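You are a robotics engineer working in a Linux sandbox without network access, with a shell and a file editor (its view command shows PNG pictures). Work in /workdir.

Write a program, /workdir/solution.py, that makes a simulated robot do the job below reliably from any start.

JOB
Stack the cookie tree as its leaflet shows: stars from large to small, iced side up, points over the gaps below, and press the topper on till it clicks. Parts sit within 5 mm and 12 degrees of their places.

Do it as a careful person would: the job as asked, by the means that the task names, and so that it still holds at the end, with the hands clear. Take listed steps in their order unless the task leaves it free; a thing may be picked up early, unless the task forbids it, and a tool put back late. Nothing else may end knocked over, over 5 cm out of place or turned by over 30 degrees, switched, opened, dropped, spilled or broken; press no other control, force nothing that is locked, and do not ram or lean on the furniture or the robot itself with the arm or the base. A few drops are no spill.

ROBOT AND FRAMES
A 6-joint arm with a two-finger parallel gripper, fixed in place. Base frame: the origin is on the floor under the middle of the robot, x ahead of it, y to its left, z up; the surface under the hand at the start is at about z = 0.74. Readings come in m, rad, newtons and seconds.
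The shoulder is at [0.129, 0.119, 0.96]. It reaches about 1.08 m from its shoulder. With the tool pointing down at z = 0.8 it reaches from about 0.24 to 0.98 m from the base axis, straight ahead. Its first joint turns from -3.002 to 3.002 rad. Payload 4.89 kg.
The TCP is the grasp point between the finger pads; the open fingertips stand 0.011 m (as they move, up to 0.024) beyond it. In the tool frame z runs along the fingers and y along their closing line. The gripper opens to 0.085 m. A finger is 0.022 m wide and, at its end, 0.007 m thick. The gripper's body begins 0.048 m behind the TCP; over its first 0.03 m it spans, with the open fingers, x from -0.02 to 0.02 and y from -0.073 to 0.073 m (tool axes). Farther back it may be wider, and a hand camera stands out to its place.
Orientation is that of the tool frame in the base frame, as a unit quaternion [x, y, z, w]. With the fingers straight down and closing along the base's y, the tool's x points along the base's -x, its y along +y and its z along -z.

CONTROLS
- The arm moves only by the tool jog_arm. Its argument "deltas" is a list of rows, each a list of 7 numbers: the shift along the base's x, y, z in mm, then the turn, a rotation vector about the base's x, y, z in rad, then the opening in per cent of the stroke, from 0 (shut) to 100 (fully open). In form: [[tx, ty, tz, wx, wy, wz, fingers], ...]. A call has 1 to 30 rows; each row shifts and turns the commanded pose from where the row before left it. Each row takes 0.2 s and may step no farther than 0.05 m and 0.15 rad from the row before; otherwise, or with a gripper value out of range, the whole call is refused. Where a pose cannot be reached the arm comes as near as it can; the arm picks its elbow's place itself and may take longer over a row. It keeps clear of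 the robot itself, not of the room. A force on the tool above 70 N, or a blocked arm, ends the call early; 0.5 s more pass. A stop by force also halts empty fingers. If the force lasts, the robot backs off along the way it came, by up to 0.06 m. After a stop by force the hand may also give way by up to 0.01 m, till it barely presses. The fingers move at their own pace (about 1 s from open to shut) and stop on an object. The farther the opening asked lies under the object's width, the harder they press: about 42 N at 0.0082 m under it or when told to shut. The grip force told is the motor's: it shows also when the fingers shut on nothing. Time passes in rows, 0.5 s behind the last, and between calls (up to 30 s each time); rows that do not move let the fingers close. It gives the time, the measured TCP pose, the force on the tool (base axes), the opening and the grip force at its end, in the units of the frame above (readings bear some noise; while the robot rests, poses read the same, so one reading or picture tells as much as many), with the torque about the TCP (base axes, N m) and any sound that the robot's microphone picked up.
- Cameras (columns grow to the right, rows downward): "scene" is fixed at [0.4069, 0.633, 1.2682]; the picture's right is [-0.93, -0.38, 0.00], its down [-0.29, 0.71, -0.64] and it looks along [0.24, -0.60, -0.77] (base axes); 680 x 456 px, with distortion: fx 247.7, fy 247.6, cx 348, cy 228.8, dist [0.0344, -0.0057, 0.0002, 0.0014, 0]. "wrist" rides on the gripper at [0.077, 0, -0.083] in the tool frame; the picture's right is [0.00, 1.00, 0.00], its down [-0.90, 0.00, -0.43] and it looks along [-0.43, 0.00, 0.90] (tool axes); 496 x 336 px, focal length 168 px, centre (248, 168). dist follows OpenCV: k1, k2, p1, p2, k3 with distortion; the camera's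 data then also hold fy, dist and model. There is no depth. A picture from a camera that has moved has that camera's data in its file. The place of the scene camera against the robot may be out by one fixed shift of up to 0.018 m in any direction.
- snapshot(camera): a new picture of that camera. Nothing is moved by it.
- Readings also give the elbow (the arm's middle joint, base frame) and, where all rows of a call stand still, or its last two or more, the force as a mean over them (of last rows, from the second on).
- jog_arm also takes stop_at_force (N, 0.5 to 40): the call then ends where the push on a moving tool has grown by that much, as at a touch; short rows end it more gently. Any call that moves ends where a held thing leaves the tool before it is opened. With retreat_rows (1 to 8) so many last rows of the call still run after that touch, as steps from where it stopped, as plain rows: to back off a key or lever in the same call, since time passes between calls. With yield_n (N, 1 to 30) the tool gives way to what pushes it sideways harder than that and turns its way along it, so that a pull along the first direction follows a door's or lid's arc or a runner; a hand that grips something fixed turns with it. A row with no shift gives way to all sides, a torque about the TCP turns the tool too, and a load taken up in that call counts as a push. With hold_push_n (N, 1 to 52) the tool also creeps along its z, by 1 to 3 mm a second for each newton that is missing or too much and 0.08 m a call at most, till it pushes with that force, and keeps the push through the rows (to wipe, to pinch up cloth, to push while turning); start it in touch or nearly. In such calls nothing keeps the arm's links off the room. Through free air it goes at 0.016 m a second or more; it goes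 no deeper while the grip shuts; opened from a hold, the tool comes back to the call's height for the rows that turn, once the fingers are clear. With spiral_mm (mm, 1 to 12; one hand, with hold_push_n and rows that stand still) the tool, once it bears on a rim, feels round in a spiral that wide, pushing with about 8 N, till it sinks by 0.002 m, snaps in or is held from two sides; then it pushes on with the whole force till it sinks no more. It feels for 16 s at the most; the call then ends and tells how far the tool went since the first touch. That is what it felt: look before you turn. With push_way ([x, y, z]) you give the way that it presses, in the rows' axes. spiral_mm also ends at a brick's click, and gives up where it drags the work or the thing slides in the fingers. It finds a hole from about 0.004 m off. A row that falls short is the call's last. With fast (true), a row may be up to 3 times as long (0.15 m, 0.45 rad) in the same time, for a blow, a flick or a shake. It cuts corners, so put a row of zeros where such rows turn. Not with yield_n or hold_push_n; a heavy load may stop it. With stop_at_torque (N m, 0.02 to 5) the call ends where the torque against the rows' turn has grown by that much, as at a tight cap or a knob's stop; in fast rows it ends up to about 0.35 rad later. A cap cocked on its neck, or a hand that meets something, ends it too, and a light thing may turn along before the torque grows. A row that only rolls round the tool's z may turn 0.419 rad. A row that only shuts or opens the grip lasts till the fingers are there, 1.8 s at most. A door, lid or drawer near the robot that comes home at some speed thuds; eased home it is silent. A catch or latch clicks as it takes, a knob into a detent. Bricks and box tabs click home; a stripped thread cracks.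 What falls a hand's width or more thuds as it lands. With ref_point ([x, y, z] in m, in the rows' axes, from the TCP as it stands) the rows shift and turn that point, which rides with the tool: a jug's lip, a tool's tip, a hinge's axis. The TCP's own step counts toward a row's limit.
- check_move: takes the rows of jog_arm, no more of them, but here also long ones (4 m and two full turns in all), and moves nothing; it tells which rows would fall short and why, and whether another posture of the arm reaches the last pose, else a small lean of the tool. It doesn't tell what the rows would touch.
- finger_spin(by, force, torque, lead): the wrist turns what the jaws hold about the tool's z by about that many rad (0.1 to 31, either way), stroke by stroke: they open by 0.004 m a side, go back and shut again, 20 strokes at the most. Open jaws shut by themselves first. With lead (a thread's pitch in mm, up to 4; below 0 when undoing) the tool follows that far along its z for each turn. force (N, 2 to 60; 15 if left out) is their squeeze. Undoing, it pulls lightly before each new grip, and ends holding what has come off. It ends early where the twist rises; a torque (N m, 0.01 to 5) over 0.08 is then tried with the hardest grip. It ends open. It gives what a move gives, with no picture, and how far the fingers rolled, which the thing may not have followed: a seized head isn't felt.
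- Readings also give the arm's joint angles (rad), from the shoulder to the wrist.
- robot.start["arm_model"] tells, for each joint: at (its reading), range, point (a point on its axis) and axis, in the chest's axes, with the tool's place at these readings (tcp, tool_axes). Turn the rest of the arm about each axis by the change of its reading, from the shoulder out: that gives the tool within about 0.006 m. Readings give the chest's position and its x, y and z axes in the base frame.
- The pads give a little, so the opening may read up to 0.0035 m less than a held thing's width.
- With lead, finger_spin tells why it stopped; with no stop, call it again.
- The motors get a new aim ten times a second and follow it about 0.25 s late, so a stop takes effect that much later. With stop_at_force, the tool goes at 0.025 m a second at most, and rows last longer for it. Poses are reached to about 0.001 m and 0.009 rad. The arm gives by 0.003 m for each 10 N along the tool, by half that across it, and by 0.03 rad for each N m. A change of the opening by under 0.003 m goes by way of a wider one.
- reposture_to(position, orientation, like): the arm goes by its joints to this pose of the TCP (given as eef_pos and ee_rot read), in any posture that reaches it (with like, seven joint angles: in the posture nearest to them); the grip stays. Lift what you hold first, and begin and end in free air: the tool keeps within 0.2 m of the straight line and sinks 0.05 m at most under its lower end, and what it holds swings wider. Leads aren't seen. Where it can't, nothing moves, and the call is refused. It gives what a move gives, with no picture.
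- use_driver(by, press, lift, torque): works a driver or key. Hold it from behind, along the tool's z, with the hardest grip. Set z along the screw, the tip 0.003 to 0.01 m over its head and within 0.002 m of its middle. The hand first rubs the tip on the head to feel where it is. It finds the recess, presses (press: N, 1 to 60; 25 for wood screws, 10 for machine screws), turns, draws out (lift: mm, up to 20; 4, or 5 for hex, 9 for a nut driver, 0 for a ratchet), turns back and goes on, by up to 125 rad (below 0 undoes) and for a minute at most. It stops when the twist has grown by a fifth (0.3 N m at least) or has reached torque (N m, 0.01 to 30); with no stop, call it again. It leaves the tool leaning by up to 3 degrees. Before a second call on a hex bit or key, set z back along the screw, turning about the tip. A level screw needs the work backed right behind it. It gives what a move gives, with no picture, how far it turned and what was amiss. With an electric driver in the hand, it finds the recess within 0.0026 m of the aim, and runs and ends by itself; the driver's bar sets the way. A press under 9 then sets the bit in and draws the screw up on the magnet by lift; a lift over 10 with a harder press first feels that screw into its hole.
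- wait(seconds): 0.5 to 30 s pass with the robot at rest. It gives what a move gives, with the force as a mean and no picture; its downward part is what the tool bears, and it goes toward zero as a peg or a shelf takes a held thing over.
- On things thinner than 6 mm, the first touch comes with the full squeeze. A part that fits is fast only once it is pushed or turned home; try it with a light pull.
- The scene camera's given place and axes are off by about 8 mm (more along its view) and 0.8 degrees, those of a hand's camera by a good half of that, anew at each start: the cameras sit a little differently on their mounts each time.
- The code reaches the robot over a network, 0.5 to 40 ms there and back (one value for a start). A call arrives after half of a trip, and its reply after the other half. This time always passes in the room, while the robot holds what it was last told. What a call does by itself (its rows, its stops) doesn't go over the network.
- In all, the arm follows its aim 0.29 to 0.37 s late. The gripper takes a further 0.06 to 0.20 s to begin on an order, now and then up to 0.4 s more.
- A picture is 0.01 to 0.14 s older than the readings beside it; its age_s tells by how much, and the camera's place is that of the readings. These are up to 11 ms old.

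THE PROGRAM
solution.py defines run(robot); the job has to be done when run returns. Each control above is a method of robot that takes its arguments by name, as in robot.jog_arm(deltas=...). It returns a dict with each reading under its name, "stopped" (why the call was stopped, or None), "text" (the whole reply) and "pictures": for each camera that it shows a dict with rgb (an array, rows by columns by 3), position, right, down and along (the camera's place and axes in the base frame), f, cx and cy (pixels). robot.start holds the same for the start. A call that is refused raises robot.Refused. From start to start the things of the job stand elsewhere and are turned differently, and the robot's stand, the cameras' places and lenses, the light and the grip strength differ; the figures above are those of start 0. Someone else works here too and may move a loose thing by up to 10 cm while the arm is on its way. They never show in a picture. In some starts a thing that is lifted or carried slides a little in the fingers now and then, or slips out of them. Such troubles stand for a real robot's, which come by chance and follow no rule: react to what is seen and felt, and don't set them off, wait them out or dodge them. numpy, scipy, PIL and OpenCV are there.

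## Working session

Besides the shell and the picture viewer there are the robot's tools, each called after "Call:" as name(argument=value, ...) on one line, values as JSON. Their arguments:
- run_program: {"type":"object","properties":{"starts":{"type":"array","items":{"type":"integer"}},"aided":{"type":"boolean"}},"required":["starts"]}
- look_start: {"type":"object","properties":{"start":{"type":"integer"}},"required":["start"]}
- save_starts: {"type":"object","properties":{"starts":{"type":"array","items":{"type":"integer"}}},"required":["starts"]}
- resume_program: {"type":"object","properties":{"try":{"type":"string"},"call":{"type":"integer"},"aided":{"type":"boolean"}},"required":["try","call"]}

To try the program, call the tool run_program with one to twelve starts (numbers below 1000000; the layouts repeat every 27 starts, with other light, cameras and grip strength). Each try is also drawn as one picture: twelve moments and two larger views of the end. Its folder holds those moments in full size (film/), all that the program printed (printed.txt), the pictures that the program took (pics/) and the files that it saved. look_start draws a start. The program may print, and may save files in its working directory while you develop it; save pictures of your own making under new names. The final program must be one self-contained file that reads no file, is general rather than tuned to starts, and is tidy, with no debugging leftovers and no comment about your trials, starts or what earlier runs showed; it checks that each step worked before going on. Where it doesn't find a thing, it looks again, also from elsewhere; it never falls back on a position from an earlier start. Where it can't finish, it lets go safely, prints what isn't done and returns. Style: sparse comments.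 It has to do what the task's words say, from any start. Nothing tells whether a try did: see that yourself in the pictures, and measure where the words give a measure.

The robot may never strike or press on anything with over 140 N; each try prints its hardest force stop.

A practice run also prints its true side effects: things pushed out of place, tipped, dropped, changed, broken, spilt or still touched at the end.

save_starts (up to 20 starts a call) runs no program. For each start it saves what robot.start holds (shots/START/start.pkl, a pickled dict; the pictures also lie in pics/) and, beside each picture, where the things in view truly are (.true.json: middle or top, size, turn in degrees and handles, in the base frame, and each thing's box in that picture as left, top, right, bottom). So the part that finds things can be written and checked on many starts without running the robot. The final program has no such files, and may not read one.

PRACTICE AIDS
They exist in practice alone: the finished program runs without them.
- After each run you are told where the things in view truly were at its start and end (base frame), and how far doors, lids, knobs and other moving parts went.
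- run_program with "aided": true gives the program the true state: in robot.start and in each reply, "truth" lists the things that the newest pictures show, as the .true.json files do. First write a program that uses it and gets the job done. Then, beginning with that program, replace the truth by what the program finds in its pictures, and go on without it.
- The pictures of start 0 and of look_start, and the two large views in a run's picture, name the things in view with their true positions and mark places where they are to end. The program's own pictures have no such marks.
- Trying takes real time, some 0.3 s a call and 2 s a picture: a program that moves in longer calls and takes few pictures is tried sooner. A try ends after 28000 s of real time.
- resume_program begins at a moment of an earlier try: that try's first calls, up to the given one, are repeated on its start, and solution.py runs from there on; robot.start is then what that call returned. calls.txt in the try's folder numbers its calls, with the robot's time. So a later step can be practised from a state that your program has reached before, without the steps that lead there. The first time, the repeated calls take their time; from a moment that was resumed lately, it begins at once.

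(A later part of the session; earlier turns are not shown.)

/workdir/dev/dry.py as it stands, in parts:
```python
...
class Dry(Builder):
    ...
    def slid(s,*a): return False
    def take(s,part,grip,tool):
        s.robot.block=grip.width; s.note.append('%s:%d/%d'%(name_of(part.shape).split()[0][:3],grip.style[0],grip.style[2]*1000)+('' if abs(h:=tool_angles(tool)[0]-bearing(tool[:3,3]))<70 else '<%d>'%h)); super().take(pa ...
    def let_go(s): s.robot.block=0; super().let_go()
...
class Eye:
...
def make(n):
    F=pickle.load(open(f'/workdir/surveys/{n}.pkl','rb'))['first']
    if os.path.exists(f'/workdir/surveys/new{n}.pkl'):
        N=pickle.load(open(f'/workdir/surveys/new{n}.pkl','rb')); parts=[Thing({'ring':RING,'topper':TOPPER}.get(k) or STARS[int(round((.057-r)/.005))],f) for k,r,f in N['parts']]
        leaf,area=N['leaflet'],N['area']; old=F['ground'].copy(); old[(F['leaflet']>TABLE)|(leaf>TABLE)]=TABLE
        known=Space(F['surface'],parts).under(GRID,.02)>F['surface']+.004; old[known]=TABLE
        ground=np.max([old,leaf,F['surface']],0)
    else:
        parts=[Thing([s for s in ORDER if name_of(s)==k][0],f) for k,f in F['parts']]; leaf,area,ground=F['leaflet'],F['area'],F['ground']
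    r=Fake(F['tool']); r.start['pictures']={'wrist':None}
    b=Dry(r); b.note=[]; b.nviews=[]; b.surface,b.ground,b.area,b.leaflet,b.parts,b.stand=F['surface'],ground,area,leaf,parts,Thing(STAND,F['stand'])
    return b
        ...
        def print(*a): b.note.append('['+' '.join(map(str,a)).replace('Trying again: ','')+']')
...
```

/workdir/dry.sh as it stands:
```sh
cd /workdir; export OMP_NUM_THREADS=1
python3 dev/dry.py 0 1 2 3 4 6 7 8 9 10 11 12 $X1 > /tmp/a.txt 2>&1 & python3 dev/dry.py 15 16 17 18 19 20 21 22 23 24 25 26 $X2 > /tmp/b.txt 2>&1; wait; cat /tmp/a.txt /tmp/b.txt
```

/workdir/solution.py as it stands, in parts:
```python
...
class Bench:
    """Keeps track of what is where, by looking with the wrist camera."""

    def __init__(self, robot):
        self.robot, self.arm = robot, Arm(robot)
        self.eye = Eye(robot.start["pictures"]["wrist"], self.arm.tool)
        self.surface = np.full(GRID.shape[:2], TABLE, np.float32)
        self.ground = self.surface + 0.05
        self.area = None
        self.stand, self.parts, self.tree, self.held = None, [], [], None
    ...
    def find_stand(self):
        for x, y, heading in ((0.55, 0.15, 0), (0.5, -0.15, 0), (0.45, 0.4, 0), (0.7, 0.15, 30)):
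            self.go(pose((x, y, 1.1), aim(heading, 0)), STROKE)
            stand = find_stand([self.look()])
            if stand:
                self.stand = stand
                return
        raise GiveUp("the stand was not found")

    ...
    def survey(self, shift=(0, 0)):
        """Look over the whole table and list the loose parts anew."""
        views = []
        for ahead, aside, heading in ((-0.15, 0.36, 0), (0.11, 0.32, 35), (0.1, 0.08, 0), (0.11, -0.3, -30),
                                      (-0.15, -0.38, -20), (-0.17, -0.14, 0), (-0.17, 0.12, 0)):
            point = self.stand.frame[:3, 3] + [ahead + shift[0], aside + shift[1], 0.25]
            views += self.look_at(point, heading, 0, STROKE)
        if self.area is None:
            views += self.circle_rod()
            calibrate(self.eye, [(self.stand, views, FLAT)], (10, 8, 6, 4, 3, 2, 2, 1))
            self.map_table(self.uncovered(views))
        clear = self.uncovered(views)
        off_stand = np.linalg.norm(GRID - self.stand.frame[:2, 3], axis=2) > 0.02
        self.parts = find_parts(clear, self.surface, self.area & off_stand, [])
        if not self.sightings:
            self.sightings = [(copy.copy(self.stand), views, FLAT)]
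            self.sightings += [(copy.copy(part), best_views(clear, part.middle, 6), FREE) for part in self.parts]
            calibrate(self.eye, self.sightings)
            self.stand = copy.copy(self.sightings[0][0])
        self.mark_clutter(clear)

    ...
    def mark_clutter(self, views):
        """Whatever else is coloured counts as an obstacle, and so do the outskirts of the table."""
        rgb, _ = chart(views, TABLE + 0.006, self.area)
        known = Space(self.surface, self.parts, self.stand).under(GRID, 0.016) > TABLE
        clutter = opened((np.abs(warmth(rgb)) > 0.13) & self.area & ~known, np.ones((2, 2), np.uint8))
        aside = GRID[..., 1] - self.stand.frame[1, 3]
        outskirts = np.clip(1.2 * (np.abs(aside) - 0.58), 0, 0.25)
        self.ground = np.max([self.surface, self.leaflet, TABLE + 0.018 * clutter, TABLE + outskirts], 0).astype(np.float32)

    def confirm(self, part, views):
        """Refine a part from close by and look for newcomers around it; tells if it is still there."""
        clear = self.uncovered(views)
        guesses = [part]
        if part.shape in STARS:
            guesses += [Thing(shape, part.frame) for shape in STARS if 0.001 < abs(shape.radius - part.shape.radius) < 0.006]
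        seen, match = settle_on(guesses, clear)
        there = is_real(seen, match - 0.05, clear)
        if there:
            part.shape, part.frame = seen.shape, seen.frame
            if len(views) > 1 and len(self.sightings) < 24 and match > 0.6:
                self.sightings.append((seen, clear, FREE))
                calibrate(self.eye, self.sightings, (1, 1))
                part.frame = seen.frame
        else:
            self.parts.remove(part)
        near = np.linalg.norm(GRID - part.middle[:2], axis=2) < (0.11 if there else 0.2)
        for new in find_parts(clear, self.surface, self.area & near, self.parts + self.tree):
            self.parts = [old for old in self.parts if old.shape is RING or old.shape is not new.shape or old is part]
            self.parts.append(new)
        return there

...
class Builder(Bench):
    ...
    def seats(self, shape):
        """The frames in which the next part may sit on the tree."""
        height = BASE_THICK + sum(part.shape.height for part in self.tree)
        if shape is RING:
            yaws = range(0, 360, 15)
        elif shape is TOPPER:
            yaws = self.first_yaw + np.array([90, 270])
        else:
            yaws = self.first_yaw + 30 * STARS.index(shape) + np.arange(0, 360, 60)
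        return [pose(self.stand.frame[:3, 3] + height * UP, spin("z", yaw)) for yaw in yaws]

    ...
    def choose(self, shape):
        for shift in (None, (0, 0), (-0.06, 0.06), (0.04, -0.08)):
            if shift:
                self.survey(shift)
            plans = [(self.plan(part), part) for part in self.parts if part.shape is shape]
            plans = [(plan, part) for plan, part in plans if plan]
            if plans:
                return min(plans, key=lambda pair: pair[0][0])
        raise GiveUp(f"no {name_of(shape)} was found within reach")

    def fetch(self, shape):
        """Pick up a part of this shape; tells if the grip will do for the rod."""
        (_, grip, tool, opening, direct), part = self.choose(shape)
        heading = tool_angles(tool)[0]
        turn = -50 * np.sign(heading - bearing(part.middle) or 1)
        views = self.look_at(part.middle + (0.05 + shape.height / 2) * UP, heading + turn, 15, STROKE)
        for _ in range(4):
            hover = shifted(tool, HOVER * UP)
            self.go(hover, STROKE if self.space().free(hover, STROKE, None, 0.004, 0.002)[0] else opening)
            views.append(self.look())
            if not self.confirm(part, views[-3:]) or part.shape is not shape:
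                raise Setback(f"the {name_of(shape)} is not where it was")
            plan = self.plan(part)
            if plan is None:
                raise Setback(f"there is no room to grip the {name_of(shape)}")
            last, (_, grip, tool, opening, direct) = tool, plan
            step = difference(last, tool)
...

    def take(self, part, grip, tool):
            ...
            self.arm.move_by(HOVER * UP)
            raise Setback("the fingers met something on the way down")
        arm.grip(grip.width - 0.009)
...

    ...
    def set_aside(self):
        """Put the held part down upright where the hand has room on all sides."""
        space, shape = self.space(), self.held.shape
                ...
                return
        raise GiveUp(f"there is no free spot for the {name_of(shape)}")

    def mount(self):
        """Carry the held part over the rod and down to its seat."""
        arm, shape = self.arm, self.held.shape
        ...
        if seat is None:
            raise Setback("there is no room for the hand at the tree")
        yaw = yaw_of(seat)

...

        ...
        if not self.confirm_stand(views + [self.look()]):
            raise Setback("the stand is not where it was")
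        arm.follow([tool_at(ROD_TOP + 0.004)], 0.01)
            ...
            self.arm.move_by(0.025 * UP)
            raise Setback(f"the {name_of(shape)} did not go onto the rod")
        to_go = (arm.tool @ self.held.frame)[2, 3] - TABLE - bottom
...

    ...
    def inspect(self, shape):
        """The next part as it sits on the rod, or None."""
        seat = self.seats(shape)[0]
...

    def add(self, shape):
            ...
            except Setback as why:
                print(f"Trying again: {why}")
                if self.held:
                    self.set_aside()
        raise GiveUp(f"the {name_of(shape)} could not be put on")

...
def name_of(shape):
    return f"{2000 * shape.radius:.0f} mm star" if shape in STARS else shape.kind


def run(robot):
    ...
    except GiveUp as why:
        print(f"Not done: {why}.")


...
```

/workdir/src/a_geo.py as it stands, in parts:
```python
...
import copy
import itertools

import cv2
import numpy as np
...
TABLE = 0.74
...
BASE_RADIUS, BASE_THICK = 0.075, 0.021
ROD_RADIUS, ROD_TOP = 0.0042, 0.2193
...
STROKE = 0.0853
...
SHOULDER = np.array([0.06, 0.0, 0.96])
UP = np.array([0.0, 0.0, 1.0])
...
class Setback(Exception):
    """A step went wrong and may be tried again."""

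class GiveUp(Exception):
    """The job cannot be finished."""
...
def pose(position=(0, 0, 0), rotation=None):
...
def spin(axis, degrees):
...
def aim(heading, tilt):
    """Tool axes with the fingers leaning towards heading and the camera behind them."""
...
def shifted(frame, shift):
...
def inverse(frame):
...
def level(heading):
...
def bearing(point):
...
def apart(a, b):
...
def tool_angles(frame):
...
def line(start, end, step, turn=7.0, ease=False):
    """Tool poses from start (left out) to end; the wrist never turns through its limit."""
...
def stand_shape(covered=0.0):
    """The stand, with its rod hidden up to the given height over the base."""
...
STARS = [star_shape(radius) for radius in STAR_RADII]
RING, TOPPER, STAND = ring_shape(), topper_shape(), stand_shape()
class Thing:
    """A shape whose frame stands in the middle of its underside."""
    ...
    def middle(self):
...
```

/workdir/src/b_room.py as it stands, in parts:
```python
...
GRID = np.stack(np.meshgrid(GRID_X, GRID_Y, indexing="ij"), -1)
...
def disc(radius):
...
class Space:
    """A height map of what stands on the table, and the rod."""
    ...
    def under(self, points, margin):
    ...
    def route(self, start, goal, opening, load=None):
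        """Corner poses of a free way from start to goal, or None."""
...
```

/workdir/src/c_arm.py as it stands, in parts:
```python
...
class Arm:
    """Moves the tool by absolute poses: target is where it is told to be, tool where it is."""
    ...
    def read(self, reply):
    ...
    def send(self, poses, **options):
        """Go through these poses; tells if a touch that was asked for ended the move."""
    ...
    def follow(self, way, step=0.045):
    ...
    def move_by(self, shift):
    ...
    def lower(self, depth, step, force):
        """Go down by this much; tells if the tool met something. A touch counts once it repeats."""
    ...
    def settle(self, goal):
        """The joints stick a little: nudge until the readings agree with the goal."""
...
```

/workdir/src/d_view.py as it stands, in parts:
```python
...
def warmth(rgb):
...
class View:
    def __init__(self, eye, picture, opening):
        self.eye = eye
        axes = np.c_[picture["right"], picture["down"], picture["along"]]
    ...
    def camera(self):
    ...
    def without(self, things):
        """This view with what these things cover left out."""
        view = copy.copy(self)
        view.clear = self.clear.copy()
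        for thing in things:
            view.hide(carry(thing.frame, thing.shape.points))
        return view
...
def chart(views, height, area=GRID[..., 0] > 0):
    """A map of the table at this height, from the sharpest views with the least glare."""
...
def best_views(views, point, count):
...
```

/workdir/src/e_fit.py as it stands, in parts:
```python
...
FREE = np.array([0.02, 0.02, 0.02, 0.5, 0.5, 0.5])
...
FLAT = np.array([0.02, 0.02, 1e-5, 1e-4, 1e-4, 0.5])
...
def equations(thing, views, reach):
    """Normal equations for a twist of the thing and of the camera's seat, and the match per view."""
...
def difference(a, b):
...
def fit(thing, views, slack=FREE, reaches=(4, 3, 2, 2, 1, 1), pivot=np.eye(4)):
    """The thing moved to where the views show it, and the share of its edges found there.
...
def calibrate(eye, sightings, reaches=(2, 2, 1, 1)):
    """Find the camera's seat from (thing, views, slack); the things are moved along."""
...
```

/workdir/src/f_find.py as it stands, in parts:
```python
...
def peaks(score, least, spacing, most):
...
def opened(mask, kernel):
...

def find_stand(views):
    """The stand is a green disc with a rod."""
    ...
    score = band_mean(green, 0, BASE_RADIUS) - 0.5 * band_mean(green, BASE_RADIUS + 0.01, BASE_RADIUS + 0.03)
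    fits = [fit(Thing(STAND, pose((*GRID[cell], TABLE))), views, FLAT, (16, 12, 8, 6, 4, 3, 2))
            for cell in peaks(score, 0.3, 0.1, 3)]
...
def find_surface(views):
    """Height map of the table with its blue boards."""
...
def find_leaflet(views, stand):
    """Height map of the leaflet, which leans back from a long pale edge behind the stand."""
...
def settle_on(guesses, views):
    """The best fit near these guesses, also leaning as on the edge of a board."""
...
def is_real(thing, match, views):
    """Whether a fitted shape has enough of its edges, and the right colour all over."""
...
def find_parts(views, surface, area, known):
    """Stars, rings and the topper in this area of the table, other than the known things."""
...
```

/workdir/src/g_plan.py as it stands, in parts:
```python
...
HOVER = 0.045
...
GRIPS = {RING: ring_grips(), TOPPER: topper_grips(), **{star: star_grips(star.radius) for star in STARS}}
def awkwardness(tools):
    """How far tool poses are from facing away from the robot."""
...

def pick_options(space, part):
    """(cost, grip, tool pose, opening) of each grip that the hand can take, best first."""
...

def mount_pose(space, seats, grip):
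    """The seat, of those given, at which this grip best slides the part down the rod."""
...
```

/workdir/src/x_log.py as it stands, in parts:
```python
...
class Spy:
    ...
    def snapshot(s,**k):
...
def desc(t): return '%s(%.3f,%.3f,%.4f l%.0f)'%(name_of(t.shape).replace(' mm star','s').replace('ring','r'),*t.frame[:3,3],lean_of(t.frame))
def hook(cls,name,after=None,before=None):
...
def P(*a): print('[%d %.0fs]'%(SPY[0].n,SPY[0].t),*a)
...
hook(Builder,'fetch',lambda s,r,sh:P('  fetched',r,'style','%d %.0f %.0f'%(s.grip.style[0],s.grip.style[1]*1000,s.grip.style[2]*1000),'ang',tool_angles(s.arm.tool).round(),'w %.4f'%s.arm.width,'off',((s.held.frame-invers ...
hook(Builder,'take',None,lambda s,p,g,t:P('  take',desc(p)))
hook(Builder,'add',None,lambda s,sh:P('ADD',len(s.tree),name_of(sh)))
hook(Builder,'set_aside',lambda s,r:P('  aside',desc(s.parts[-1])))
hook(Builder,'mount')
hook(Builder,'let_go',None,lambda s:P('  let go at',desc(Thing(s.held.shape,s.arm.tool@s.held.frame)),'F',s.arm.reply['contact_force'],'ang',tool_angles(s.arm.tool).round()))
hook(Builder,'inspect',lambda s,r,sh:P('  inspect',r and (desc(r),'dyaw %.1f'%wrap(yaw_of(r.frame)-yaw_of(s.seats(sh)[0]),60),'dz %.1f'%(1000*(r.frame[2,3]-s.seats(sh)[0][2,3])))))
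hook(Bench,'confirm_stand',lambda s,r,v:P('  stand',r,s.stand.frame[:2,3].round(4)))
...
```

View /workdir/pics/s6.png

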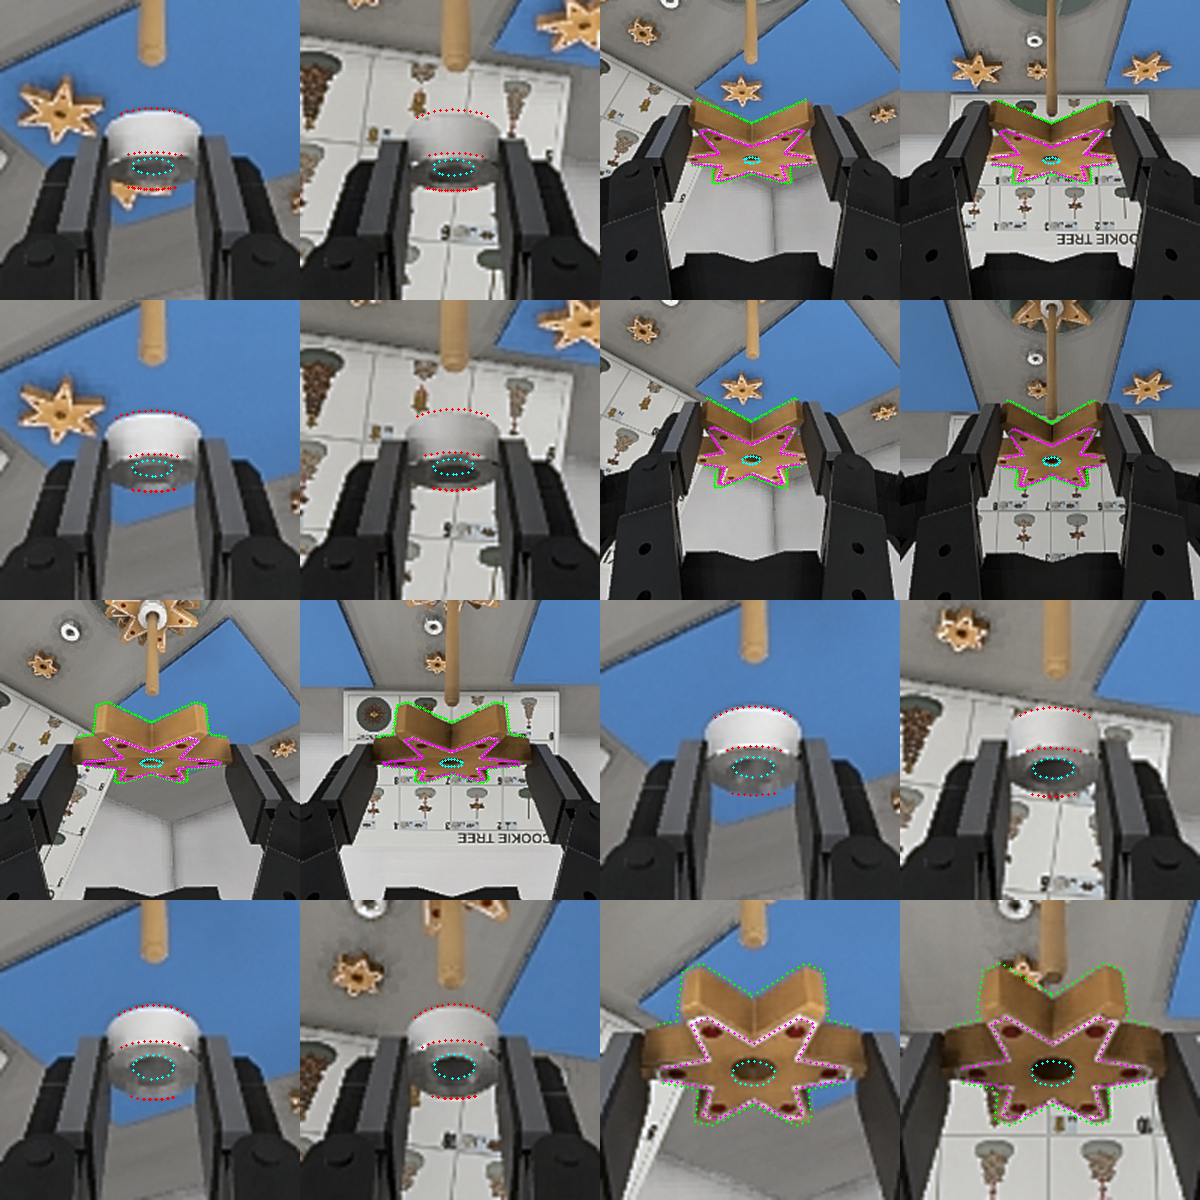

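```bash
cd /workdir && cp -r src src_v1 && cat > src/h_job.py <<'E'


# ---------------------------------------------------------------- the table

class Bench:
    """Keeps track of what is where, by looking with the wrist camera."""

    def __init__(self, robot):
        self.robot, self.arm = robot, Arm(robot)
        self.eye = Eye(robot.start["pictures"]["wrist"], self.arm.tool)
        self.surface = np.full(GRID.shape[:2], TABLE, np.float32)
        self.ground = self.surface + 0.05
        self.leaflet = self.area = self.stand = self.held = None
        self.parts, self.tree, self.sightings = [], [], []

    def space(self, apart_from=None):
        return Space(self.ground, [part for part in self.parts + self.tree if part is not apart_from], self.stand)

    def go(self, *goals, opening=None):
        """Go to the first of these poses to which there is a free way."""
        arm, space = self.arm, self.space()
        opening = arm.opening if opening is None else opening
        if opening < arm.opening:
            arm.grip(opening)
        arm.target = pose(arm.tool[:3, 3], arm.target[:3, :3])
        for goal in goals:
            way = space.route(arm.target, goal, arm.width, self.held)
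            if way:
                arm.follow(way + [goal])
                if opening > arm.opening:
                    arm.grip(opening)
                return
        raise NoWay("there is no free way for the hand")

    def look(self):
        picture = self.robot.snapshot(camera="wrist")["pictures"]["wrist"]
        load = self.held and Thing(self.held.shape, self.arm.tool @ self.held.frame)
        return View(self.eye, picture, self.arm.width, load)

    def look_at(self, point, heading, tilt):
        """A picture from about this side with the fingertips over the point, in a list."""
        changes = itertools.product(range(-60, 61, 20), (-15, 0, 15, 30), (0, 0.03, 0.06, 0.1), (0, 0.04, 0.1))
        changes = sorted(changes, key=lambda c: abs(c[0]) + abs(c[1]) + 700 * c[2] + 900 * c[3])
        goals = np.array([pose(point - back * level(heading + turn) + rise * UP, aim(heading + turn, tilt + lean))
                          for turn, lean, back, rise in changes])
        free = self.space().free(goals, self.arm.width if self.held else STROKE, self.held, 0.006, 0.006)
        try:
            self.go(*goals[free][:4], opening=None if self.held else STROKE)
        except NoWay:
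            return []
        return [self.look()]

    def uncovered(self, views):
        return [view.without([self.stand, *self.tree[1::2]]) for view in views]

    def move_stand(self, frame):
        shift = frame[:3, 3] - (self.stand.frame[:3, 3] if self.stand else 0)
        self.stand = Thing(STAND, pose(frame[:3, 3]))
        for part in self.tree:
            part.frame = shifted(part.frame, shift)

    def find_stand(self):
        for x, y, heading in ((0.55, 0.15, 0), (0.5, -0.15, 0), (0.45, 0.4, 0), (0.7, 0.15, 30)):
            self.go(pose((x, y, 1.1), aim(heading, 0)), opening=None if self.held else STROKE)
            stand = find_stand([self.look().without([])], self.bare_stand())
            if stand:
                return self.move_stand(stand.frame)
        raise GiveUp("the stand was not found")

    def bare_stand(self):
        return stand_shape(sum(part.shape.height for part in self.tree))

    def confirm_stand(self, views):
        """Refine the stand's place from views of the rod; tells if it is still there."""
        clear = [view.without(self.tree[1::2]) for view in views]
        stand, match = fit(Thing(self.bare_stand(), self.stand.frame), clear, FLAT)
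        if match > 0.22:
            self.move_stand(stand.frame)
        return match > 0.22

    def calibrate_on_stand(self, views):
        top = self.stand.frame[:3, 3] + (ROD_TOP + 0.04) * UP
        for turn, tilt in ((-60, 25), (0, 35), (0, 0), (60, 20)):
            views += self.look_at(top - 0.02 * level(bearing(top) + turn), bearing(top) + turn, tilt)
        calibrate(self.eye, [(self.stand, views, FLAT)], (10, 8, 6, 4, 3, 2, 2, 1))
        edges, matches = equations(self.stand, views, 1)[2].T
        if matches[edges > 100].min(initial=1) < 0.2:
            self.eye.seat = np.eye(4)
            raise Setback("the stand was moved")

    def survey(self, shift=(0, 0)):
        """Look over the whole table and list the loose parts anew."""
        views = []
        for ahead, aside, heading in ((-0.15, 0.36, 0), (0.11, 0.32, 35), (0.1, 0.08, 0), (0.11, -0.3, -30),
                                      (-0.15, -0.38, -20), (-0.17, -0.14, 0), (-0.17, 0.12, 0)):
            views += self.look_at(self.stand.frame[:3, 3] + [ahead + shift[0], aside + shift[1], 0.25], heading, 0)
        if not self.sightings:
            self.calibrate_on_stand(views)
            self.map_table(self.uncovered(views))
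        clear = self.uncovered(views)
        off_rod = np.linalg.norm(GRID - self.stand.frame[:2, 3], axis=2) > 0.02
        self.parts = find_parts(clear, self.surface, self.area & off_rod, [])
        if not self.sightings:
            self.sightings = [(copy.copy(self.stand), views, FLAT)]
            self.sightings += [(copy.copy(part), best_views(clear, part.middle, 6), FREE) for part in self.parts]
            calibrate(self.eye, self.sightings)
            self.move_stand(self.sightings[0][0].frame)
        self.mark_clutter(clear)

    def map_table(self, views):
        self.surface = find_surface(views)
        self.leaflet = find_leaflet(views, self.stand)
        ahead, aside = (GRID - self.stand.frame[:2, 3]).transpose(2, 0, 1)
        self.area = (self.leaflet <= TABLE) & (GRID[..., 0] > 0.26) & (ahead < 0.45) & (np.abs(aside) < 0.62)

    def mark_clutter(self, views):
        """Whatever else is coloured counts as an obstacle, and so do the outskirts of the table."""
        rgb, _ = chart(views, TABLE + 0.006, self.area)
        known = Space(self.surface, self.parts, self.stand).under(GRID, 0.016) > TABLE
        clutter = opened((np.abs(warmth(rgb)) > 0.13) & self.area & ~known, np.ones((2, 2), np.uint8))
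        outskirts = np.clip(1.2 * (np.abs(GRID[..., 1] - self.stand.frame[1, 3]) - 0.58), 0, 0.25)
        layers = [self.surface, self.leaflet, TABLE + 0.018 * clutter, TABLE + outskirts]
        self.ground = np.max(layers, axis=0).astype(np.float32)

    def confirm(self, part, views):
        """Refine a part from close by and look for newcomers around it; tells if it is still there."""
        clear = self.uncovered(views)
        seen, match = settle_on([part], clear)
        there = is_real(seen, match - 0.07, clear)
        if there:
            if len(views) > 1 and len(self.sightings) < 24 and match > 0.55:
                self.sightings.append((seen, clear, FREE))
                calibrate(self.eye, self.sightings, (1, 1))
            part.shape, part.frame = seen.shape, seen.frame
        else:
            self.parts.remove(part)
        near = np.linalg.norm(GRID - part.middle[:2], axis=2) < (0.11 if there else 0.2)
        for new in find_parts(clear, self.surface, self.area & near, self.parts + self.tree):
            self.parts = [old for old in self.parts if old.shape is RING or old.shape is not new.shape or old is part]
            self.parts.append(new)
        return there


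# ---------------------------------------------------------------- the job

ORDER = [shape for star in STARS for shape in (RING, star)] + [TOPPER]


def name_of(shape):
    return f"{2000 * shape.radius:.0f} mm star" if shape in STARS else shape.kind


class Builder(Bench):
    def __init__(self, robot):
        super().__init__(robot)
        self.grip = self.way_out = None
        self.failed_picks = []
        self.lost = True

    def seats(self, shape):
        """The frames in which the next part may sit on the tree."""
        height = BASE_THICK + sum(part.shape.height for part in self.tree)
        if shape is RING:
            yaws = range(0, 360, 15)
        elif shape is TOPPER:
            yaws = (0, 180)
        else:
            yaws = 90 + 30 * STARS.index(shape) + np.arange(0, 360, 60)
        return [pose(self.stand.frame[:3, 3] + height * UP, spin("z", yaw)) for yaw in yaws]

    def plan(self, part):
        """The best Pick for a part; a direct one can take it onto the rod."""
        space, seats, mounts = self.space(part), self.seats(part.shape), {}
        picks = pick_options(space, part, self.failed_picks)
        for pick in picks:
            key = pick.grip if part.shape is TOPPER else pick.grip.style
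            if pick.grip.firm and key not in mounts:
                mounts[key] = mount_pose(space, seats, pick.grip) is not None
            if pick.grip.firm and mounts[key]:
                return pick._replace(direct=True)
        return picks[0]._replace(cost=picks[0].cost + 10) if picks else None

    def choose(self, shape):
        for shift in (None, (0, 0), (-0.06, 0.06), (0.04, -0.08)):
            if shift:
                self.survey(shift)
            picks = [pick for part in self.parts if part.shape is shape and (pick := self.plan(part))]
            if picks:
                return min(picks, key=lambda pick: pick.cost)
        raise GiveUp(f"no {name_of(shape)} was found within reach")

    def fetch(self, shape):
        """Pick up a part of this shape; tells if the grip will do for the rod."""
        pick = self.choose(shape)
        part = pick.part
        views = self.look_at(part.middle + (0.05 + shape.height / 2) * UP, other_side(pick.tool), 15)
        try:
            for _ in range(4):
                hover = shifted(pick.tool, HOVER * UP)
                roomy = self.space().free(hover, STROKE, None, 0.004, 0.002)[0]
                self.go(hover, opening=STROKE if roomy else pick.opening)
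                views.append(self.look())
                if not self.confirm(part, views[-3:]) or part.shape is not shape:
                    raise Setback(f"the {name_of(shape)} is not where it was")
                better = self.plan(part)
                if better is None:
                    raise Setback(f"there is no room to grip the {name_of(shape)}")
                step, pick = difference(pick.tool, better.tool), better
                if np.linalg.norm(step[:3]) < 0.008 and np.linalg.norm(step[3:]) < 0.3:
                    break
            self.go(shifted(pick.tool, HOVER * UP), opening=pick.opening)
            self.take(pick)
        except Setback:
            self.failed_picks.append(pick.tool)
            raise
        self.parts.remove(part)
        self.back_out()
        return pick.direct

    def take(self, pick):
        """Go straight down and close the fingers on the part."""
        arm, grip, shape = self.arm, pick.grip, pick.part.shape
        self.way_out = arm.target
        stopped = arm.lower(arm.target[2, 3] - pick.tool[2, 3] - 0.004, 0.01, 6)
        if not stopped:
            arm.settle(shifted(pick.tool, 0.004 * UP))
            stopped = arm.lower(0.004, 0.002, 6)
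        if stopped and arm.tool[2, 3] > pick.tool[2, 3] + 0.002:
            raise Setback("the fingers met something on the way down")
        arm.grip(grip.width - 0.009)
        if not -0.0045 < arm.width - grip.width < 0.003:
            arm.grip(max(arm.width + 0.005, pick.opening))
            raise Setback(f"the fingers missed the {name_of(shape)}")
        self.held, self.grip = Thing(shape, inverse(grip.tool)), grip
        self.held.frame[[0, 2], 3] = (inverse(arm.tool) @ pick.part.frame)[[0, 2], 3]

    def back_out(self):
        if self.way_out is not None:
            self.arm.follow([self.way_out], 0.02)
            self.way_out = None

    def let_go(self):
        self.arm.grip(self.grip.width + 0.012)
        self.held = None

    def put_down(self, height):
        """Lower the held part till it stands at this height or on something, and let go."""
        for short, step, force in ((0.006, 0.005, 6), (0, 0.002, 4)):
            to_go = (self.arm.tool @ self.held.frame)[2, 3] - height - short
            if to_go > 0 and self.arm.lower(to_go, step, force):
                break
        self.let_go()

    def set_aside(self):
        """Put the held part down upright where the hand has room on all sides."""
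        space, shape = self.space(), self.held.shape
        even = cv2.erode(self.surface, disc(shape.radius + 0.012)) == self.surface
        empty = space.under(GRID, shape.radius + 0.05) == self.surface
        usable = even & empty & self.area & (np.linalg.norm(GRID - self.stand.frame[:2, 3], axis=2) > 0.18)
        reach = np.linalg.norm(GRID - SHOULDER[:2], axis=2)
        cost = (np.linalg.norm(GRID - self.arm.tool[:2, 3], axis=2) + 2 * np.abs(reach - 0.58)
                + 0.2 * (self.surface == TABLE))
        for cell in peaks(np.where(usable, -cost, -9), -5, 0.04, 30):
            frames = np.array([pose((*GRID[cell], self.surface[cell]), spin("z", yaw)) for yaw in range(0, 360, 15)])
            tools = frames @ inverse(self.held.frame)
            free = space.free(pose(0.002 * UP) @ tools, self.grip.width + 0.012, margin=0.006)
            free &= space.free(pose(HOVER * UP) @ tools, self.arm.width, self.held, 0.01, 0.005)
            if free.any():
                best = np.where(free, awkwardness(tools), 9).argmin()
                self.go(shifted(tools[best], HOVER * UP))
                self.way_out = self.arm.target
                self.put_down(frames[best][2, 3])
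                self.parts.append(Thing(shape, frames[best]))
                return self.back_out()
        raise GiveUp(f"there is no free spot for the {name_of(shape)}")

    def check_load(self, view):
        """A part may sink in the fingers and still go on the rod; any other slide needs a new grip."""
        guesses = [Thing(view.load.shape, shifted(view.load.frame, -sunk * UP)) for sunk in (0, 0.004, 0.008)]
        seen, match = max((fit(guess, [view], SINKING) for guess in guesses), key=lambda pair: pair[1])
        self.held.frame = inverse(self.arm.tool) @ shifted(view.load.frame, (seen.frame - view.load.frame)[2, 3] * UP)
        return match

    def mount(self):
        """Carry the held part over the rod and down to its seat."""
        arm, shape = self.arm, self.held.shape
        seat = mount_pose(self.space(), self.seats(shape), self.grip)
        if seat is None:
            raise Setback("there is no room for the hand at the tree")

        def tool_at(height):
            return pose(self.stand.frame[:3, 3] + height * UP, seat[:3, :3]) @ inverse(self.held.frame)

        above = tool_at(ROD_TOP + 0.025)
        over_rod = self.stand.frame[:3, 3] + (ROD_TOP + 0.05 + shape.height / 2) * UP
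        views = self.look_at(over_rod, other_side(above), 20)
        self.go(above)
        views.append(self.look())
        self.check_load(views[-1])
        if not self.confirm_stand(views):
            self.lost = True
            raise Setback("the stand is not where it was")
        self.way_out = tool_at(ROD_TOP + 0.025)
        arm.follow([tool_at(ROD_TOP + 0.006)], 0.01)
        arm.settle(tool_at(ROD_TOP + 0.006))
        if shape is TOPPER:
            self.press(seat[2, 3])
        elif arm.lower(0.014, 0.001, 3):
            raise Setback(f"the {name_of(shape)} did not go onto the rod")
        else:
            self.put_down(seat[2, 3])
        self.way_out = shifted(arm.target, 0.02 * UP - 0.04 * arm.target[:3, 2])
        self.back_out()

    def press(self, height):
        arm = self.arm
        arm.clicked = False
        for force in (3, 6, 10, 15, 20, 28, 36):
            to_go = (arm.tool @ self.held.frame)[2, 3] - height
            arm.send(line(arm.target, shifted(arm.target, -(to_go + 0.008) * UP), 0.001), stop_at_force=force)
            if arm.clicked:
                break
        self.let_go()

    def inspect(self, shape):
        """The next part as it sits on the rod, or None."""
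        seat = self.seats(shape)[0]
        views = [self.look()]
        yaws = [0] if shape is RING else [0, -20, 20]
        fits = [fit(Thing(shape, seat @ pose(rotation=spin("z", yaw))), views, ON_ROD) for yaw in yaws]
        part, self.match = max(fits, key=lambda pair: pair[1])
        return part

    def add(self, shape):
        if self.fetch(shape):
            self.mount()
            self.inspect(shape)
            self.tree.append(Thing(shape, self.seats(shape)[0]))
            self.failed_picks = []

    def take_stock(self):
        """Get to a known state with empty fingers, whatever happened before."""
        if self.held:
            self.arm.grip(self.arm.opening)
            if self.arm.width < self.grip.width - 0.006:
                self.held, self.lost = None, True
        self.back_out()
        if self.lost:
            self.find_stand()
            self.survey()
            self.lost = False
        if self.held:
            self.set_aside()

    def build(self):
        tries = 0
        while len(self.tree) < len(ORDER):
            shape, done = ORDER[len(self.tree)], len(self.tree)
            if tries == 10:
                raise GiveUp(f"the {name_of(shape)} could not be put on")
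            try:
                self.take_stock()
                self.add(shape)
            except Setback as why:
                print(f"Trying again: {why}")
            tries = 0 if len(self.tree) > done else tries + 1
        self.arm.move_by(0.06 * UP)


def run(robot):
    builder = Builder(robot)
    try:
        builder.build()
    except GiveUp as why:
        print(f"Not done: {why}.")
E
python3 - <<'E'
def sub(f,*pairs):
    s=open(f).read()
    for a,b in pairs:
        assert a in s,(f,a); s=s.replace(a,b)
    open(f,'w').write(s)
sub('src/a_geo.py',('''class GiveUp''','''class NoWay(Setback):
    """The hand cannot get there."""


class GiveUp'''),("import itertools\n","import itertools\nfrom collections import namedtuple\n"))
sub('src/d_view.py',("def __init__(self, eye, picture, opening):\n        self.eye = eye","def __init__(self, eye, picture, opening, load=None):\n        self.eye, self.load = eye, load"),
 ('"""This view with what these things cover left out."""','"""This view with what these things and the held part cover left out."""'),
 ("for thing in things:\n            view.hide","for thing in filter(None, [self.load, *things]):\n            view.hide"))
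sub('src/e_fit.py',("FLAT = ","ON_ROD = np.array([0.001, 0.001, 0.004, 0.03, 0.03, 0.3])\nSINKING = np.array([0.0002, 0.0002, 0.004, 0.01, 0.01, 0.005])\nFLAT = "))
sub('src/f_find.py',("def find_stand(views):","def find_stand(views, shape):"),("Thing(STAND, pose((*GRID[cell], TABLE)))","Thing(shape, pose((*GRID[cell], TABLE)))"))
s=open('src/g_plan.py').read()
a=s.index('def pick_options'); b=s.index('def mount_pose')
s=s[:a]+'''def other_side(tool):
    """A heading for a second view, turned from this tool's towards the easy side."""
    heading = tool_angles(tool)[0]
    return heading - np.copysign(48, heading - bearing(tool[:3, 3]))


Pick = namedtuple("Pick", "cost part grip tool opening direct")


def pick_options(space, part, failed):
    """Each Pick that the hand can make, best first; those like the failed tool poses come last."""
    picks = []
    grips = GRIPS[part.shape]
    for width in {grip.width for grip in grips}:
        left = [grip for grip in grips if grip.width == width]
        for room, margin, cost in ((0.014, 0.004, 0), (0.007, 0.002, 1.5)):
            opening = min(width + room, STROKE)
            tools = np.array([part.frame @ grip.tool for grip in left]).reshape(-1, 4, 4)
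            free = tools[:, 2, 2] < -0.45
            for rise, span in ((0, opening), (0, width - 0.003), (0.015, opening)):
                free[free] = space.free(pose(rise * UP) @ tools[free], span, margin=margin)
            free[free] = space.free(pose(HOVER * UP) @ tools[free], opening, margin=0.004, gap=0.002)
            for grip, tool in zip(itertools.compress(left, free), tools[free]):
                repeats = sum(apart(tool, other) < 0.02 and np.linalg.norm(tool - other) < 0.6 for other in failed)
                total = cost + grip.cost + awkwardness([tool])[0] + 1.5 * repeats
                picks.append(Pick(total, part, grip, tool, opening, False))
            left = list(itertools.compress(left, ~free))
    return sorted(picks, key=lambda pick: pick.cost)


'''+s[b:]
open('src/g_plan.py','w').write(s)
sub('dev/dry.py',("def take(s,part,grip,tool):\n","def check_load(s,v): return 1\n    def take(s,pick):\n        part,grip,tool=pick.part,pick.grip,pick.tool\n"),("super().take(part,grip,tool)","super().take(pick)"))
sub('src/x_log.py',("lambda s,p,g,t:P('  take',desc(p))","lambda s,p:P('  take',desc(p.part))"),("'dyaw %.1f'","'q%.2f'%s.match,'dyaw %.1f'"),
 ("hook(Builder,'mount')","""hook(Builder,'mount')
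hook(Builder,'check_load',lambda s,r,v:P('  load q%.2f'%r,'sunk %.1f'%(1000*(v.load.frame-s.arm.tool@s.held.frame)[2,3])))"""))
E
export OMP_NUM_THREADS=1; python3 dev/dry.py 0 & python3 dev/dry.py 6; wait; ./mk.sh x_log.py
```

```text
0 17 t602 cpu14 single 0 SURVEY top:0/19
6 17 t610 cpu14 single 0 SURVEY top:0/19
```

Call:
run_program(starts=[0,5], aided=true)

```text
start 0: the program ran to its end; ended at 913 s after 496 calls; force stops 0; side effects: none; picture: runs/015_start0/film.png
truly, at the start (base frame, m): tree stand middle [0.688, 0.242, 0.849], turned 73.0 degrees; fondant ring middle [0.538, 0.403, 0.745], turned -68.0 degrees; star cookie middle [0.89, 0.529, 0.754], turned -176.0 degrees; fondant ring middle [0.82, 0.215, 0.745], turned -80.0 degrees; star cookie middle [0.915, -0.162, 0.754], turned -141.0 degrees; fondant ring middle [0.664, 0.678, 0.745], turned -15.0 degrees; star cookie middle [0.892, 0.108, 0.752], turned -18.0 degrees; fondant ring middle [0.664, 0.618, 0.753], turned 112.0 degrees; star cookie middle [0.884, 0.412, 0.754], turned -14.0 degrees; fondant ring middle [0.586, 0.44, 0.745], turned 71.0 degrees; star cookie middle [0.784, -0.124, 0.754], turned 8.0 degrees; fondant ring middle [0.767, -0.046, 0.753], turned 57.0 degrees; star cookie middle [0.563, 0.529, 0.746], turned 22.0 degrees; fondant ring middle [0.612, -0.05, 0.745], turned 66.0 degrees; star cookie middle [0.731, 0.685, 0.746], turned 17.0 degrees; fondant ring middle [0.587, -0.14, 0.745], turned 144.0 degrees
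truly, at the end (base frame, m): tree stand middle [0.688, 0.242, 0.849], turned 73.0 degrees; star cookie middle [0.688, 0.242, 0.779], turned -149.0 degrees; fondant ring middle [0.688, 0.242, 0.904], turned -89.0 degrees; star cookie middle [0.689, 0.241, 0.802], turned -121.0 degrees; fondant ring middle [0.783, 0.203, 0.751], turned -153.0 degrees; star cookie middle [0.688, 0.242, 0.824], turned -30.0 degrees; star cookie middle [0.689, 0.242, 0.847], turned -60.0 degrees; star cookie middle [0.688, 0.241, 0.87], turned 30.0 degrees; star cookie middle [0.688, 0.242, 0.893], turned 0.0 degrees; star cookie middle [0.688, 0.242, 0.916], turned -30.0 degrees; star cookie middle [0.898, 0.217, 0.746], turned -66.0 degrees; sugar topper middle [0.605, 0.026, 0.763], turned 68.0 degrees; pastry board middle [0.804, 0.487, 0.744], turned -90.0 degrees
Trying again: there is no free way for the hand
Trying again: the ring is not where it was
Trying again: the ring did not go onto the rod
Trying again: stopped in row 12: the held thing left the tool; the commanded pose is now the measured one
Not done: no ring was found within reach.
[496 913s] END 14 cpu 59

start 5: the program ran to its end; ended at 1050 s after 597 calls; force stops 0; side effects: none; picture: runs/015_start5/film.png
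truly, at the start (base frame, m): tree stand middle [0.641, 0.181, 0.849], turned -94.0 degrees; fondant ring middle [0.516, 0.483, 0.745], turned -49.0 degrees; star cookie middle [0.788, 0.584, 0.752], turned 7.0 degrees; fondant ring middle [0.812, 0.457, 0.753], turned -180.0 degrees; star cookie middle [0.85, -0.189, 0.754], turned 60.0 degrees; fondant ring middle [0.756, 0.256, 0.745], turned 100.0 degrees; star cookie middle [0.683, -0.209, 0.752], turned 99.0 degrees; fondant ring middle [0.406, 0.274, 0.745], turned -149.0 degrees; star cookie middle [0.831, 0.356, 0.754], turned 91.0 degrees; fondant ring middle [0.475, 0.307, 0.745], turned -94.0 degrees; star cookie middle [0.381, -0.045, 0.746], turned 57.0 degrees; fondant ring middle [0.416, 0.032, 0.745], turned -2.0 degrees; star cookie middle [0.675, 0.35, 0.754], turned 32.0 degrees; fondant ring middle [0.666, 0.069, 0.753], turned 140.0 degrees; star cookie middle [0.424, 0.456, 0.746], turned -177.0 degrees; fondant ring middle [0.651, -0.035, 0.753], turned 107.0 degrees
truly, at the end (base frame, m): tree stand middle [0.641, 0.181, 0.849], turned -94.0 degrees; star cookie middle [0.641, 0.18, 0.779], turned -30.0 degrees; star cookie middle [0.642, 0.179, 0.802], turned 121.0 degrees; star cookie middle [0.642, 0.181, 0.824], turned 90.0 degrees; star cookie middle [0.641, 0.181, 0.847], turned 121.0 degrees; star cookie middle [0.641, 0.18, 0.87], turned 30.0 degrees; star cookie middle [0.641, 0.18, 0.893], turned 2.0 degrees; star cookie middle [0.641, 0.18, 0.916], turned 150.0 degrees; star cookie middle [0.642, 0.18, 0.939], turned -179.0 degrees; sugar topper middle [0.641, 0.181, 0.97], turned 90.0 degrees; pastry board middle [0.705, -0.055, 0.744], turned -90.0 degrees; cookie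 tree leaflet middle [0.979, 0.19, 0.873], turned -90.0 degrees; pastry board middle [0.705, 0.435, 0.744], turned -90.0 degrees
Trying again: the 114 mm star did not go onto the rod
Trying again: the 104 mm star did not go onto the rod
Trying again: stopped in row 1: the held thing left the tool; the commanded pose is now the measured one
[597 1050s] END 17 cpu 49
```

```bash
cd /workdir && grep -n "ADD 14" runs/015_start0/log.txt | head -1; awk '/ADD 14/{f=1} f' runs/015_start0/log.txt | cut -c1-200; grep -h "load\|inspect" runs/015_start0/log.txt | sed 's/.*load/L/; s/.*inspect ([^)]*)/I/' | tr -d "'" | tr '\n' ' '
```

```text
103:[386 722s] ADD 14 ring
[386 722s] ADD 14 ring
Trying again: the ring is not where it was
[391 732s] ADD 14 ring
[397 745s]   take r(0.664,0.679,0.7400 l1)
[403 754s]   fetched True style 20 24 1 ang [ 53. -22.   0.] w 0.0220 off [-0.3  0.   0.2]
[407 761s]   load q0.67 sunk -1.6
[407 761s]   stand True [0.6877 0.2417]
   [412] ['stopped in row 15: touch'] F[2.3, -0.3, -0.7] w0.0220 z0.9807
   [414] ['stopped in row 5: touch'] F[0.2, -0.3, -0.2] w0.0220 z0.9820
   [416] ['stopped in row 5: touch'] F[1.4, 0.2, 1.2] w0.0220 z0.9819
Trying again: the ring did not go onto the rod
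[421 784s]   let go at r(0.688,0.058,0.7484 l0) F [0.1, -0.1, -0.3] ang [ -0. -20.   0.]
[423 786s]   aside r(0.688,0.058,0.7480 l0)
[423 786s] ADD 14 ring
[430 798s]   take r(0.686,0.058,0.7481 l2)
[435 806s]   fetched True style 20 24 1 ang [ -2. -21.   1.] w 0.0226 off [-0.6  0.   0.2]
   [436] ['heard: thud', 'stopped in row 12: the held thing left the tool'] F[-0.2, 0.6, 0.5] w0.0176 z0.9456
Trying again: stopped in row 12: the held thing left the tool; the commanded pose is now the measured one
[454 838s] survey 2 44s(0.898,0.217,0.7396 l2) topper(0.604,0.026,0.7411 l3) seat [0.2 4.8 0.6 1.4 5.1 0.3]
[454 838s] ADD 14 ring
[468 863s] survey 2 44s(0.897,0.217,0.7398 l2) topper(0.604,0.026,0.7412 l2) seat [0.2 4.8 0.6 1.4 5.1 0.3]
[482 888s] survey 2 44s(0.897,0.215,0.7392 l9) topper(0.604,0.025,0.7402 l2) seat [0.2 4.8 0.6 1.4 5.1 0.3]
[496 913s] survey 2 44s(0.898,0.217,0.7404 l1) topper(0.604,0.025,0.7404 l4) seat [0.2 4.8 0.6 1.4 5.1 0.3]
Not done: no ring was found within reach.
[496 913s] END 14 cpu 59
L q0.58 sunk -0.0 I, q0.76, dyaw -1.3, dz 1.7) L q0.26 sunk 0.4 I, q0.65, dyaw 0.7, dz 1.6) L q0.61 sunk 0.3 I, q0.73, dyaw -4.3, dz 1.3) L q0.52 sunk 0.3 I, q0.62, dyaw -0.9, dz 1.9) L q0.64 sunk -0.3 I, q0.68, dyaw 1.2, dz 1.0) L q0.50 sunk -0.1 I, q0.58, dyaw 0.4, dz 1.0) L q0.64 sunk 0.3 I, q0.68, dyaw -2.9, dz 0.6) L q0.58 sunk 0.1 I, q0.64, dyaw -0.2, dz 1.1) L q0.58 sunk -0.1 I, q0.73, dyaw 1.4, dz 0.4) L q0.52 sunk 0.5 I, q0.58, dyaw -0.1, dz 0.5) L q0.82 sunk 0.3 I, q0.71, dyaw 0.0, dz 0.2) L q0.52 sunk 1.0 I, q0.64, dyaw 0.1, dz 0.1) L q0.64 sunk 0.2 I, q0.70, dyaw -1.7, dz 1.0) L q0.47 sunk 0.7 I, q0.53, dyaw 0.4, dz 0.7) L q0.67 sunk -1.6 
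```

```bash
cd /workdir && awk '/ADD 1 /{f=1} /ADD 4 /{f=0} /ADD 16/{f=1} f' runs/015_start5/log.txt | cut -c1-170; grep -B8 -A8 "Trying again: stopped" runs/015_start5/log.txt | cut -c1-170 | head -30
```

```text
[52 105s] ADD 1 114 mm star
[59 119s]   take 114s(0.788,0.583,0.7473 l7)
[64 127s]   fetched True style 20 61 1 ang [ 39. -16.  -5.] w 0.0607 off [ 0.6  0.  -0.5]
[68 134s]   load q0.40 sunk 0.7
[68 134s]   stand True [0.6413 0.1801]
   [71] ['stopped in row 14: touch'] F[-0.3, -0.6, -0.8] w0.0607 z0.9775
   [73] ['stopped in row 4: touch'] F[-1.7, -0.1, -0.2] w0.0607 z0.9800
   [75] ['stopped in row 5: touch'] F[-0.8, 0.3, 0.7] w0.0607 z0.9804
Trying again: the 114 mm star did not go onto the rod
[80 155s]   let go at 114s(0.772,-0.003,0.7497 l0) F [-0.4, 0.2, -0.4] ang [  0. -20.  -0.]
[82 158s]   aside 114s(0.772,-0.002,0.7480 l0)
[82 158s] ADD 1 114 mm star
[89 169s]   take 114s(0.773,-0.003,0.7485 l0)
[97 179s]   fetched True style 20 61 1 ang [  1. -20.   0.] w 0.0612 off [1.3 0.  0.3]
[101 187s]   load q0.44 sunk 0.2
[101 187s]   stand True [0.6413 0.18  ]
[110 205s]   let go at 114s(0.641,0.180,0.7730 l0) F [0.0, -0.8, 3.1] ang [  1. -20.  -0.]
[113 208s]   inspect ('114s(0.640,0.180,0.7739 l0)', 'q0.64', 'dyaw 0.4', 'dz 1.9')
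[113 208s] ADD 2 ring
[120 224s]   take r(0.406,0.275,0.7397 l1)
[126 233s]   fetched True style 34 24 1 ang [ 41. -35.  -1.] w 0.0235 off [ 0.3  0.  -0.5]
[130 241s]   load q0.58 sunk -0.6
[130 241s]   stand True [0.6411 0.1799]
[137 257s]   let go at r(0.641,0.181,0.7855 l0) F [0.7, 1.1, 2.5] ang [ 15. -34.   0.]
[140 260s]   inspect ('r(0.641,0.181,0.7845 l0)', 'q0.73', 'dyaw -1.1', 'dz 0.5')
[140 260s] ADD 3 104 mm star
[147 273s]   take 104s(0.850,-0.188,0.7480 l8)
[152 281s]   fetched True style 20 56 1 ang [-31. -13.   4.] w 0.0559 off [0.3 0.  0. ]
[156 288s]   load q0.29 sunk 0.8
[156 288s]   stand True [0.6412 0.1802]
   [161] ['stopped in row 15: touch'] F[0.5, 1.6, 0.1] w0.0559 z0.9764
   [163] ['stopped in row 6: touch'] F[0.2, 0.0, -0.9] w0.0559 z0.9746
   [165] ['stopped in row 4: touch'] F[2.1, 3.1, -0.9] w0.0559 z0.9743
Trying again: the 104 mm star did not go onto the rod
[170 313s]   let go at 104s(0.767,0.003,0.7472 l0) F [-0.3, 0.3, 1.5] ang [ -0. -20.  -0.]
[172 316s]   aside 104s(0.766,0.004,0.7480 l0)
[172 316s] ADD 3 104 mm star
[179 327s]   take 104s(0.767,0.003,0.7484 l0)
[187 338s]   fetched True style 20 56 1 ang [ -1. -19.  -1.] w 0.0558 off [-0.3  0.  -1.2]
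[191 345s]   load q0.45 sunk 1.6
[191 345s]   stand True [0.642  0.1803]
[198 361s]   let go at 104s(0.642,0.179,0.7953 l1) F [-0.6, 0.3, 0.8] ang [ 30. -20.  -0.]
[201 364s]   inspect ('104s(0.642,0.180,0.7955 l0)', 'q0.58', 'dyaw 0.6', 'dz 0.5')
[562 988s] ADD 16 topper
[569 1001s]   take topper(0.546,-0.227,0.7398 l0)
[577 1011s]   fetched True style 0 9 19 ang [-67.   0.   0.] w 0.0098 off [0.2 0.  0.4]
[581 1021s]   load q0.58 sunk -0.2
[581 1021s]   stand True [0.6417 0.1807]
   [587] ['heard: snap', 'stopped in row 19: touch'] F[-2.5, 0.4, -1.5] w0.0098 z0.9908
   [588] ['stopped in row 5: touch'] F[-0.9, 0.1, 0.4] w0.0098 z0.9907
   [589] ['stopped in row 6: touch'] F[-0.1, -1.1, -0.3] w0.0098 z0.9907
   [590] ['stopped in row 9: touch'] F[0.1, 0.5, 0.5] w0.0098 z0.9907
   [591] ['stopped in row 10: touch'] F[0.9, -0.1, 0.7] w0.0098 z0.9907
[593 1044s]   let go at topper(0.642,0.180,0.9463 l1) F [-8.2, -1.1, 45.7] ang [90. -0. -0.]
[596 1048s]   inspect ('topper(0.642,0.181,0.9461 l0)', 'q0.60', 'dyaw 2.3', 'dz 1.1')
[597 1050s] END 17 cpu 49
[494 876s]   load q0.61 sunk -0.5
[494 876s]   stand True [0.6412 0.1801]
[502 887s]   let go at r(0.641,0.180,0.9229 l0) F [0.5, 0.2, -0.2] ang [ 15. -27.  -0.]
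[505 890s]   inspect ('r(0.641,0.180,0.9217 l0)', 'q0.63', 'dyaw 0.2', 'dz -0.3')
[505 890s] ADD 15 44 mm star
[512 904s]   take 44s(0.797,0.172,0.7406 l2)
[517 912s]   fetched True style 0 44 1 ang [15.  0. -3.] w 0.0331 off [ 0.2  0.  -0.4]
   [518] ['stopped in row 1: the held thing left the tool'] F[0.6, -0.2, 0.2] w0.0382 z0.8085
Trying again: stopped in row 1: the held thing left the tool; the commanded pose is now the measured one
[536 942s] survey 2 44s(0.798,0.169,0.7401 l0) topper(0.546,-0.228,0.7409 l2) seat [ 4.5  0.5  2.2 -3.1  5.3 -2.9]
[536 942s] ADD 15 44 mm star
[542 958s]   take 44s(0.799,0.169,0.7402 l2)
[550 968s]   fetched True style 0 44 1 ang [15. -1. -2.] w 0.0437 off [-0.   0.   0.2]
[554 976s]   load q0.60 sunk 0.6
[554 976s]   stand True [0.641  0.1802]
[559 985s]   let go at 44s(0.642,0.181,0.9341 l0) F [-0.3, 1.1, -0.5] ang [30.  0. -0.]
[562 988s]   inspect ('44s(0.641,0.180,0.9334 l1)', 'q0.58', 'dyaw 0.8', 'dz 0.4')
```

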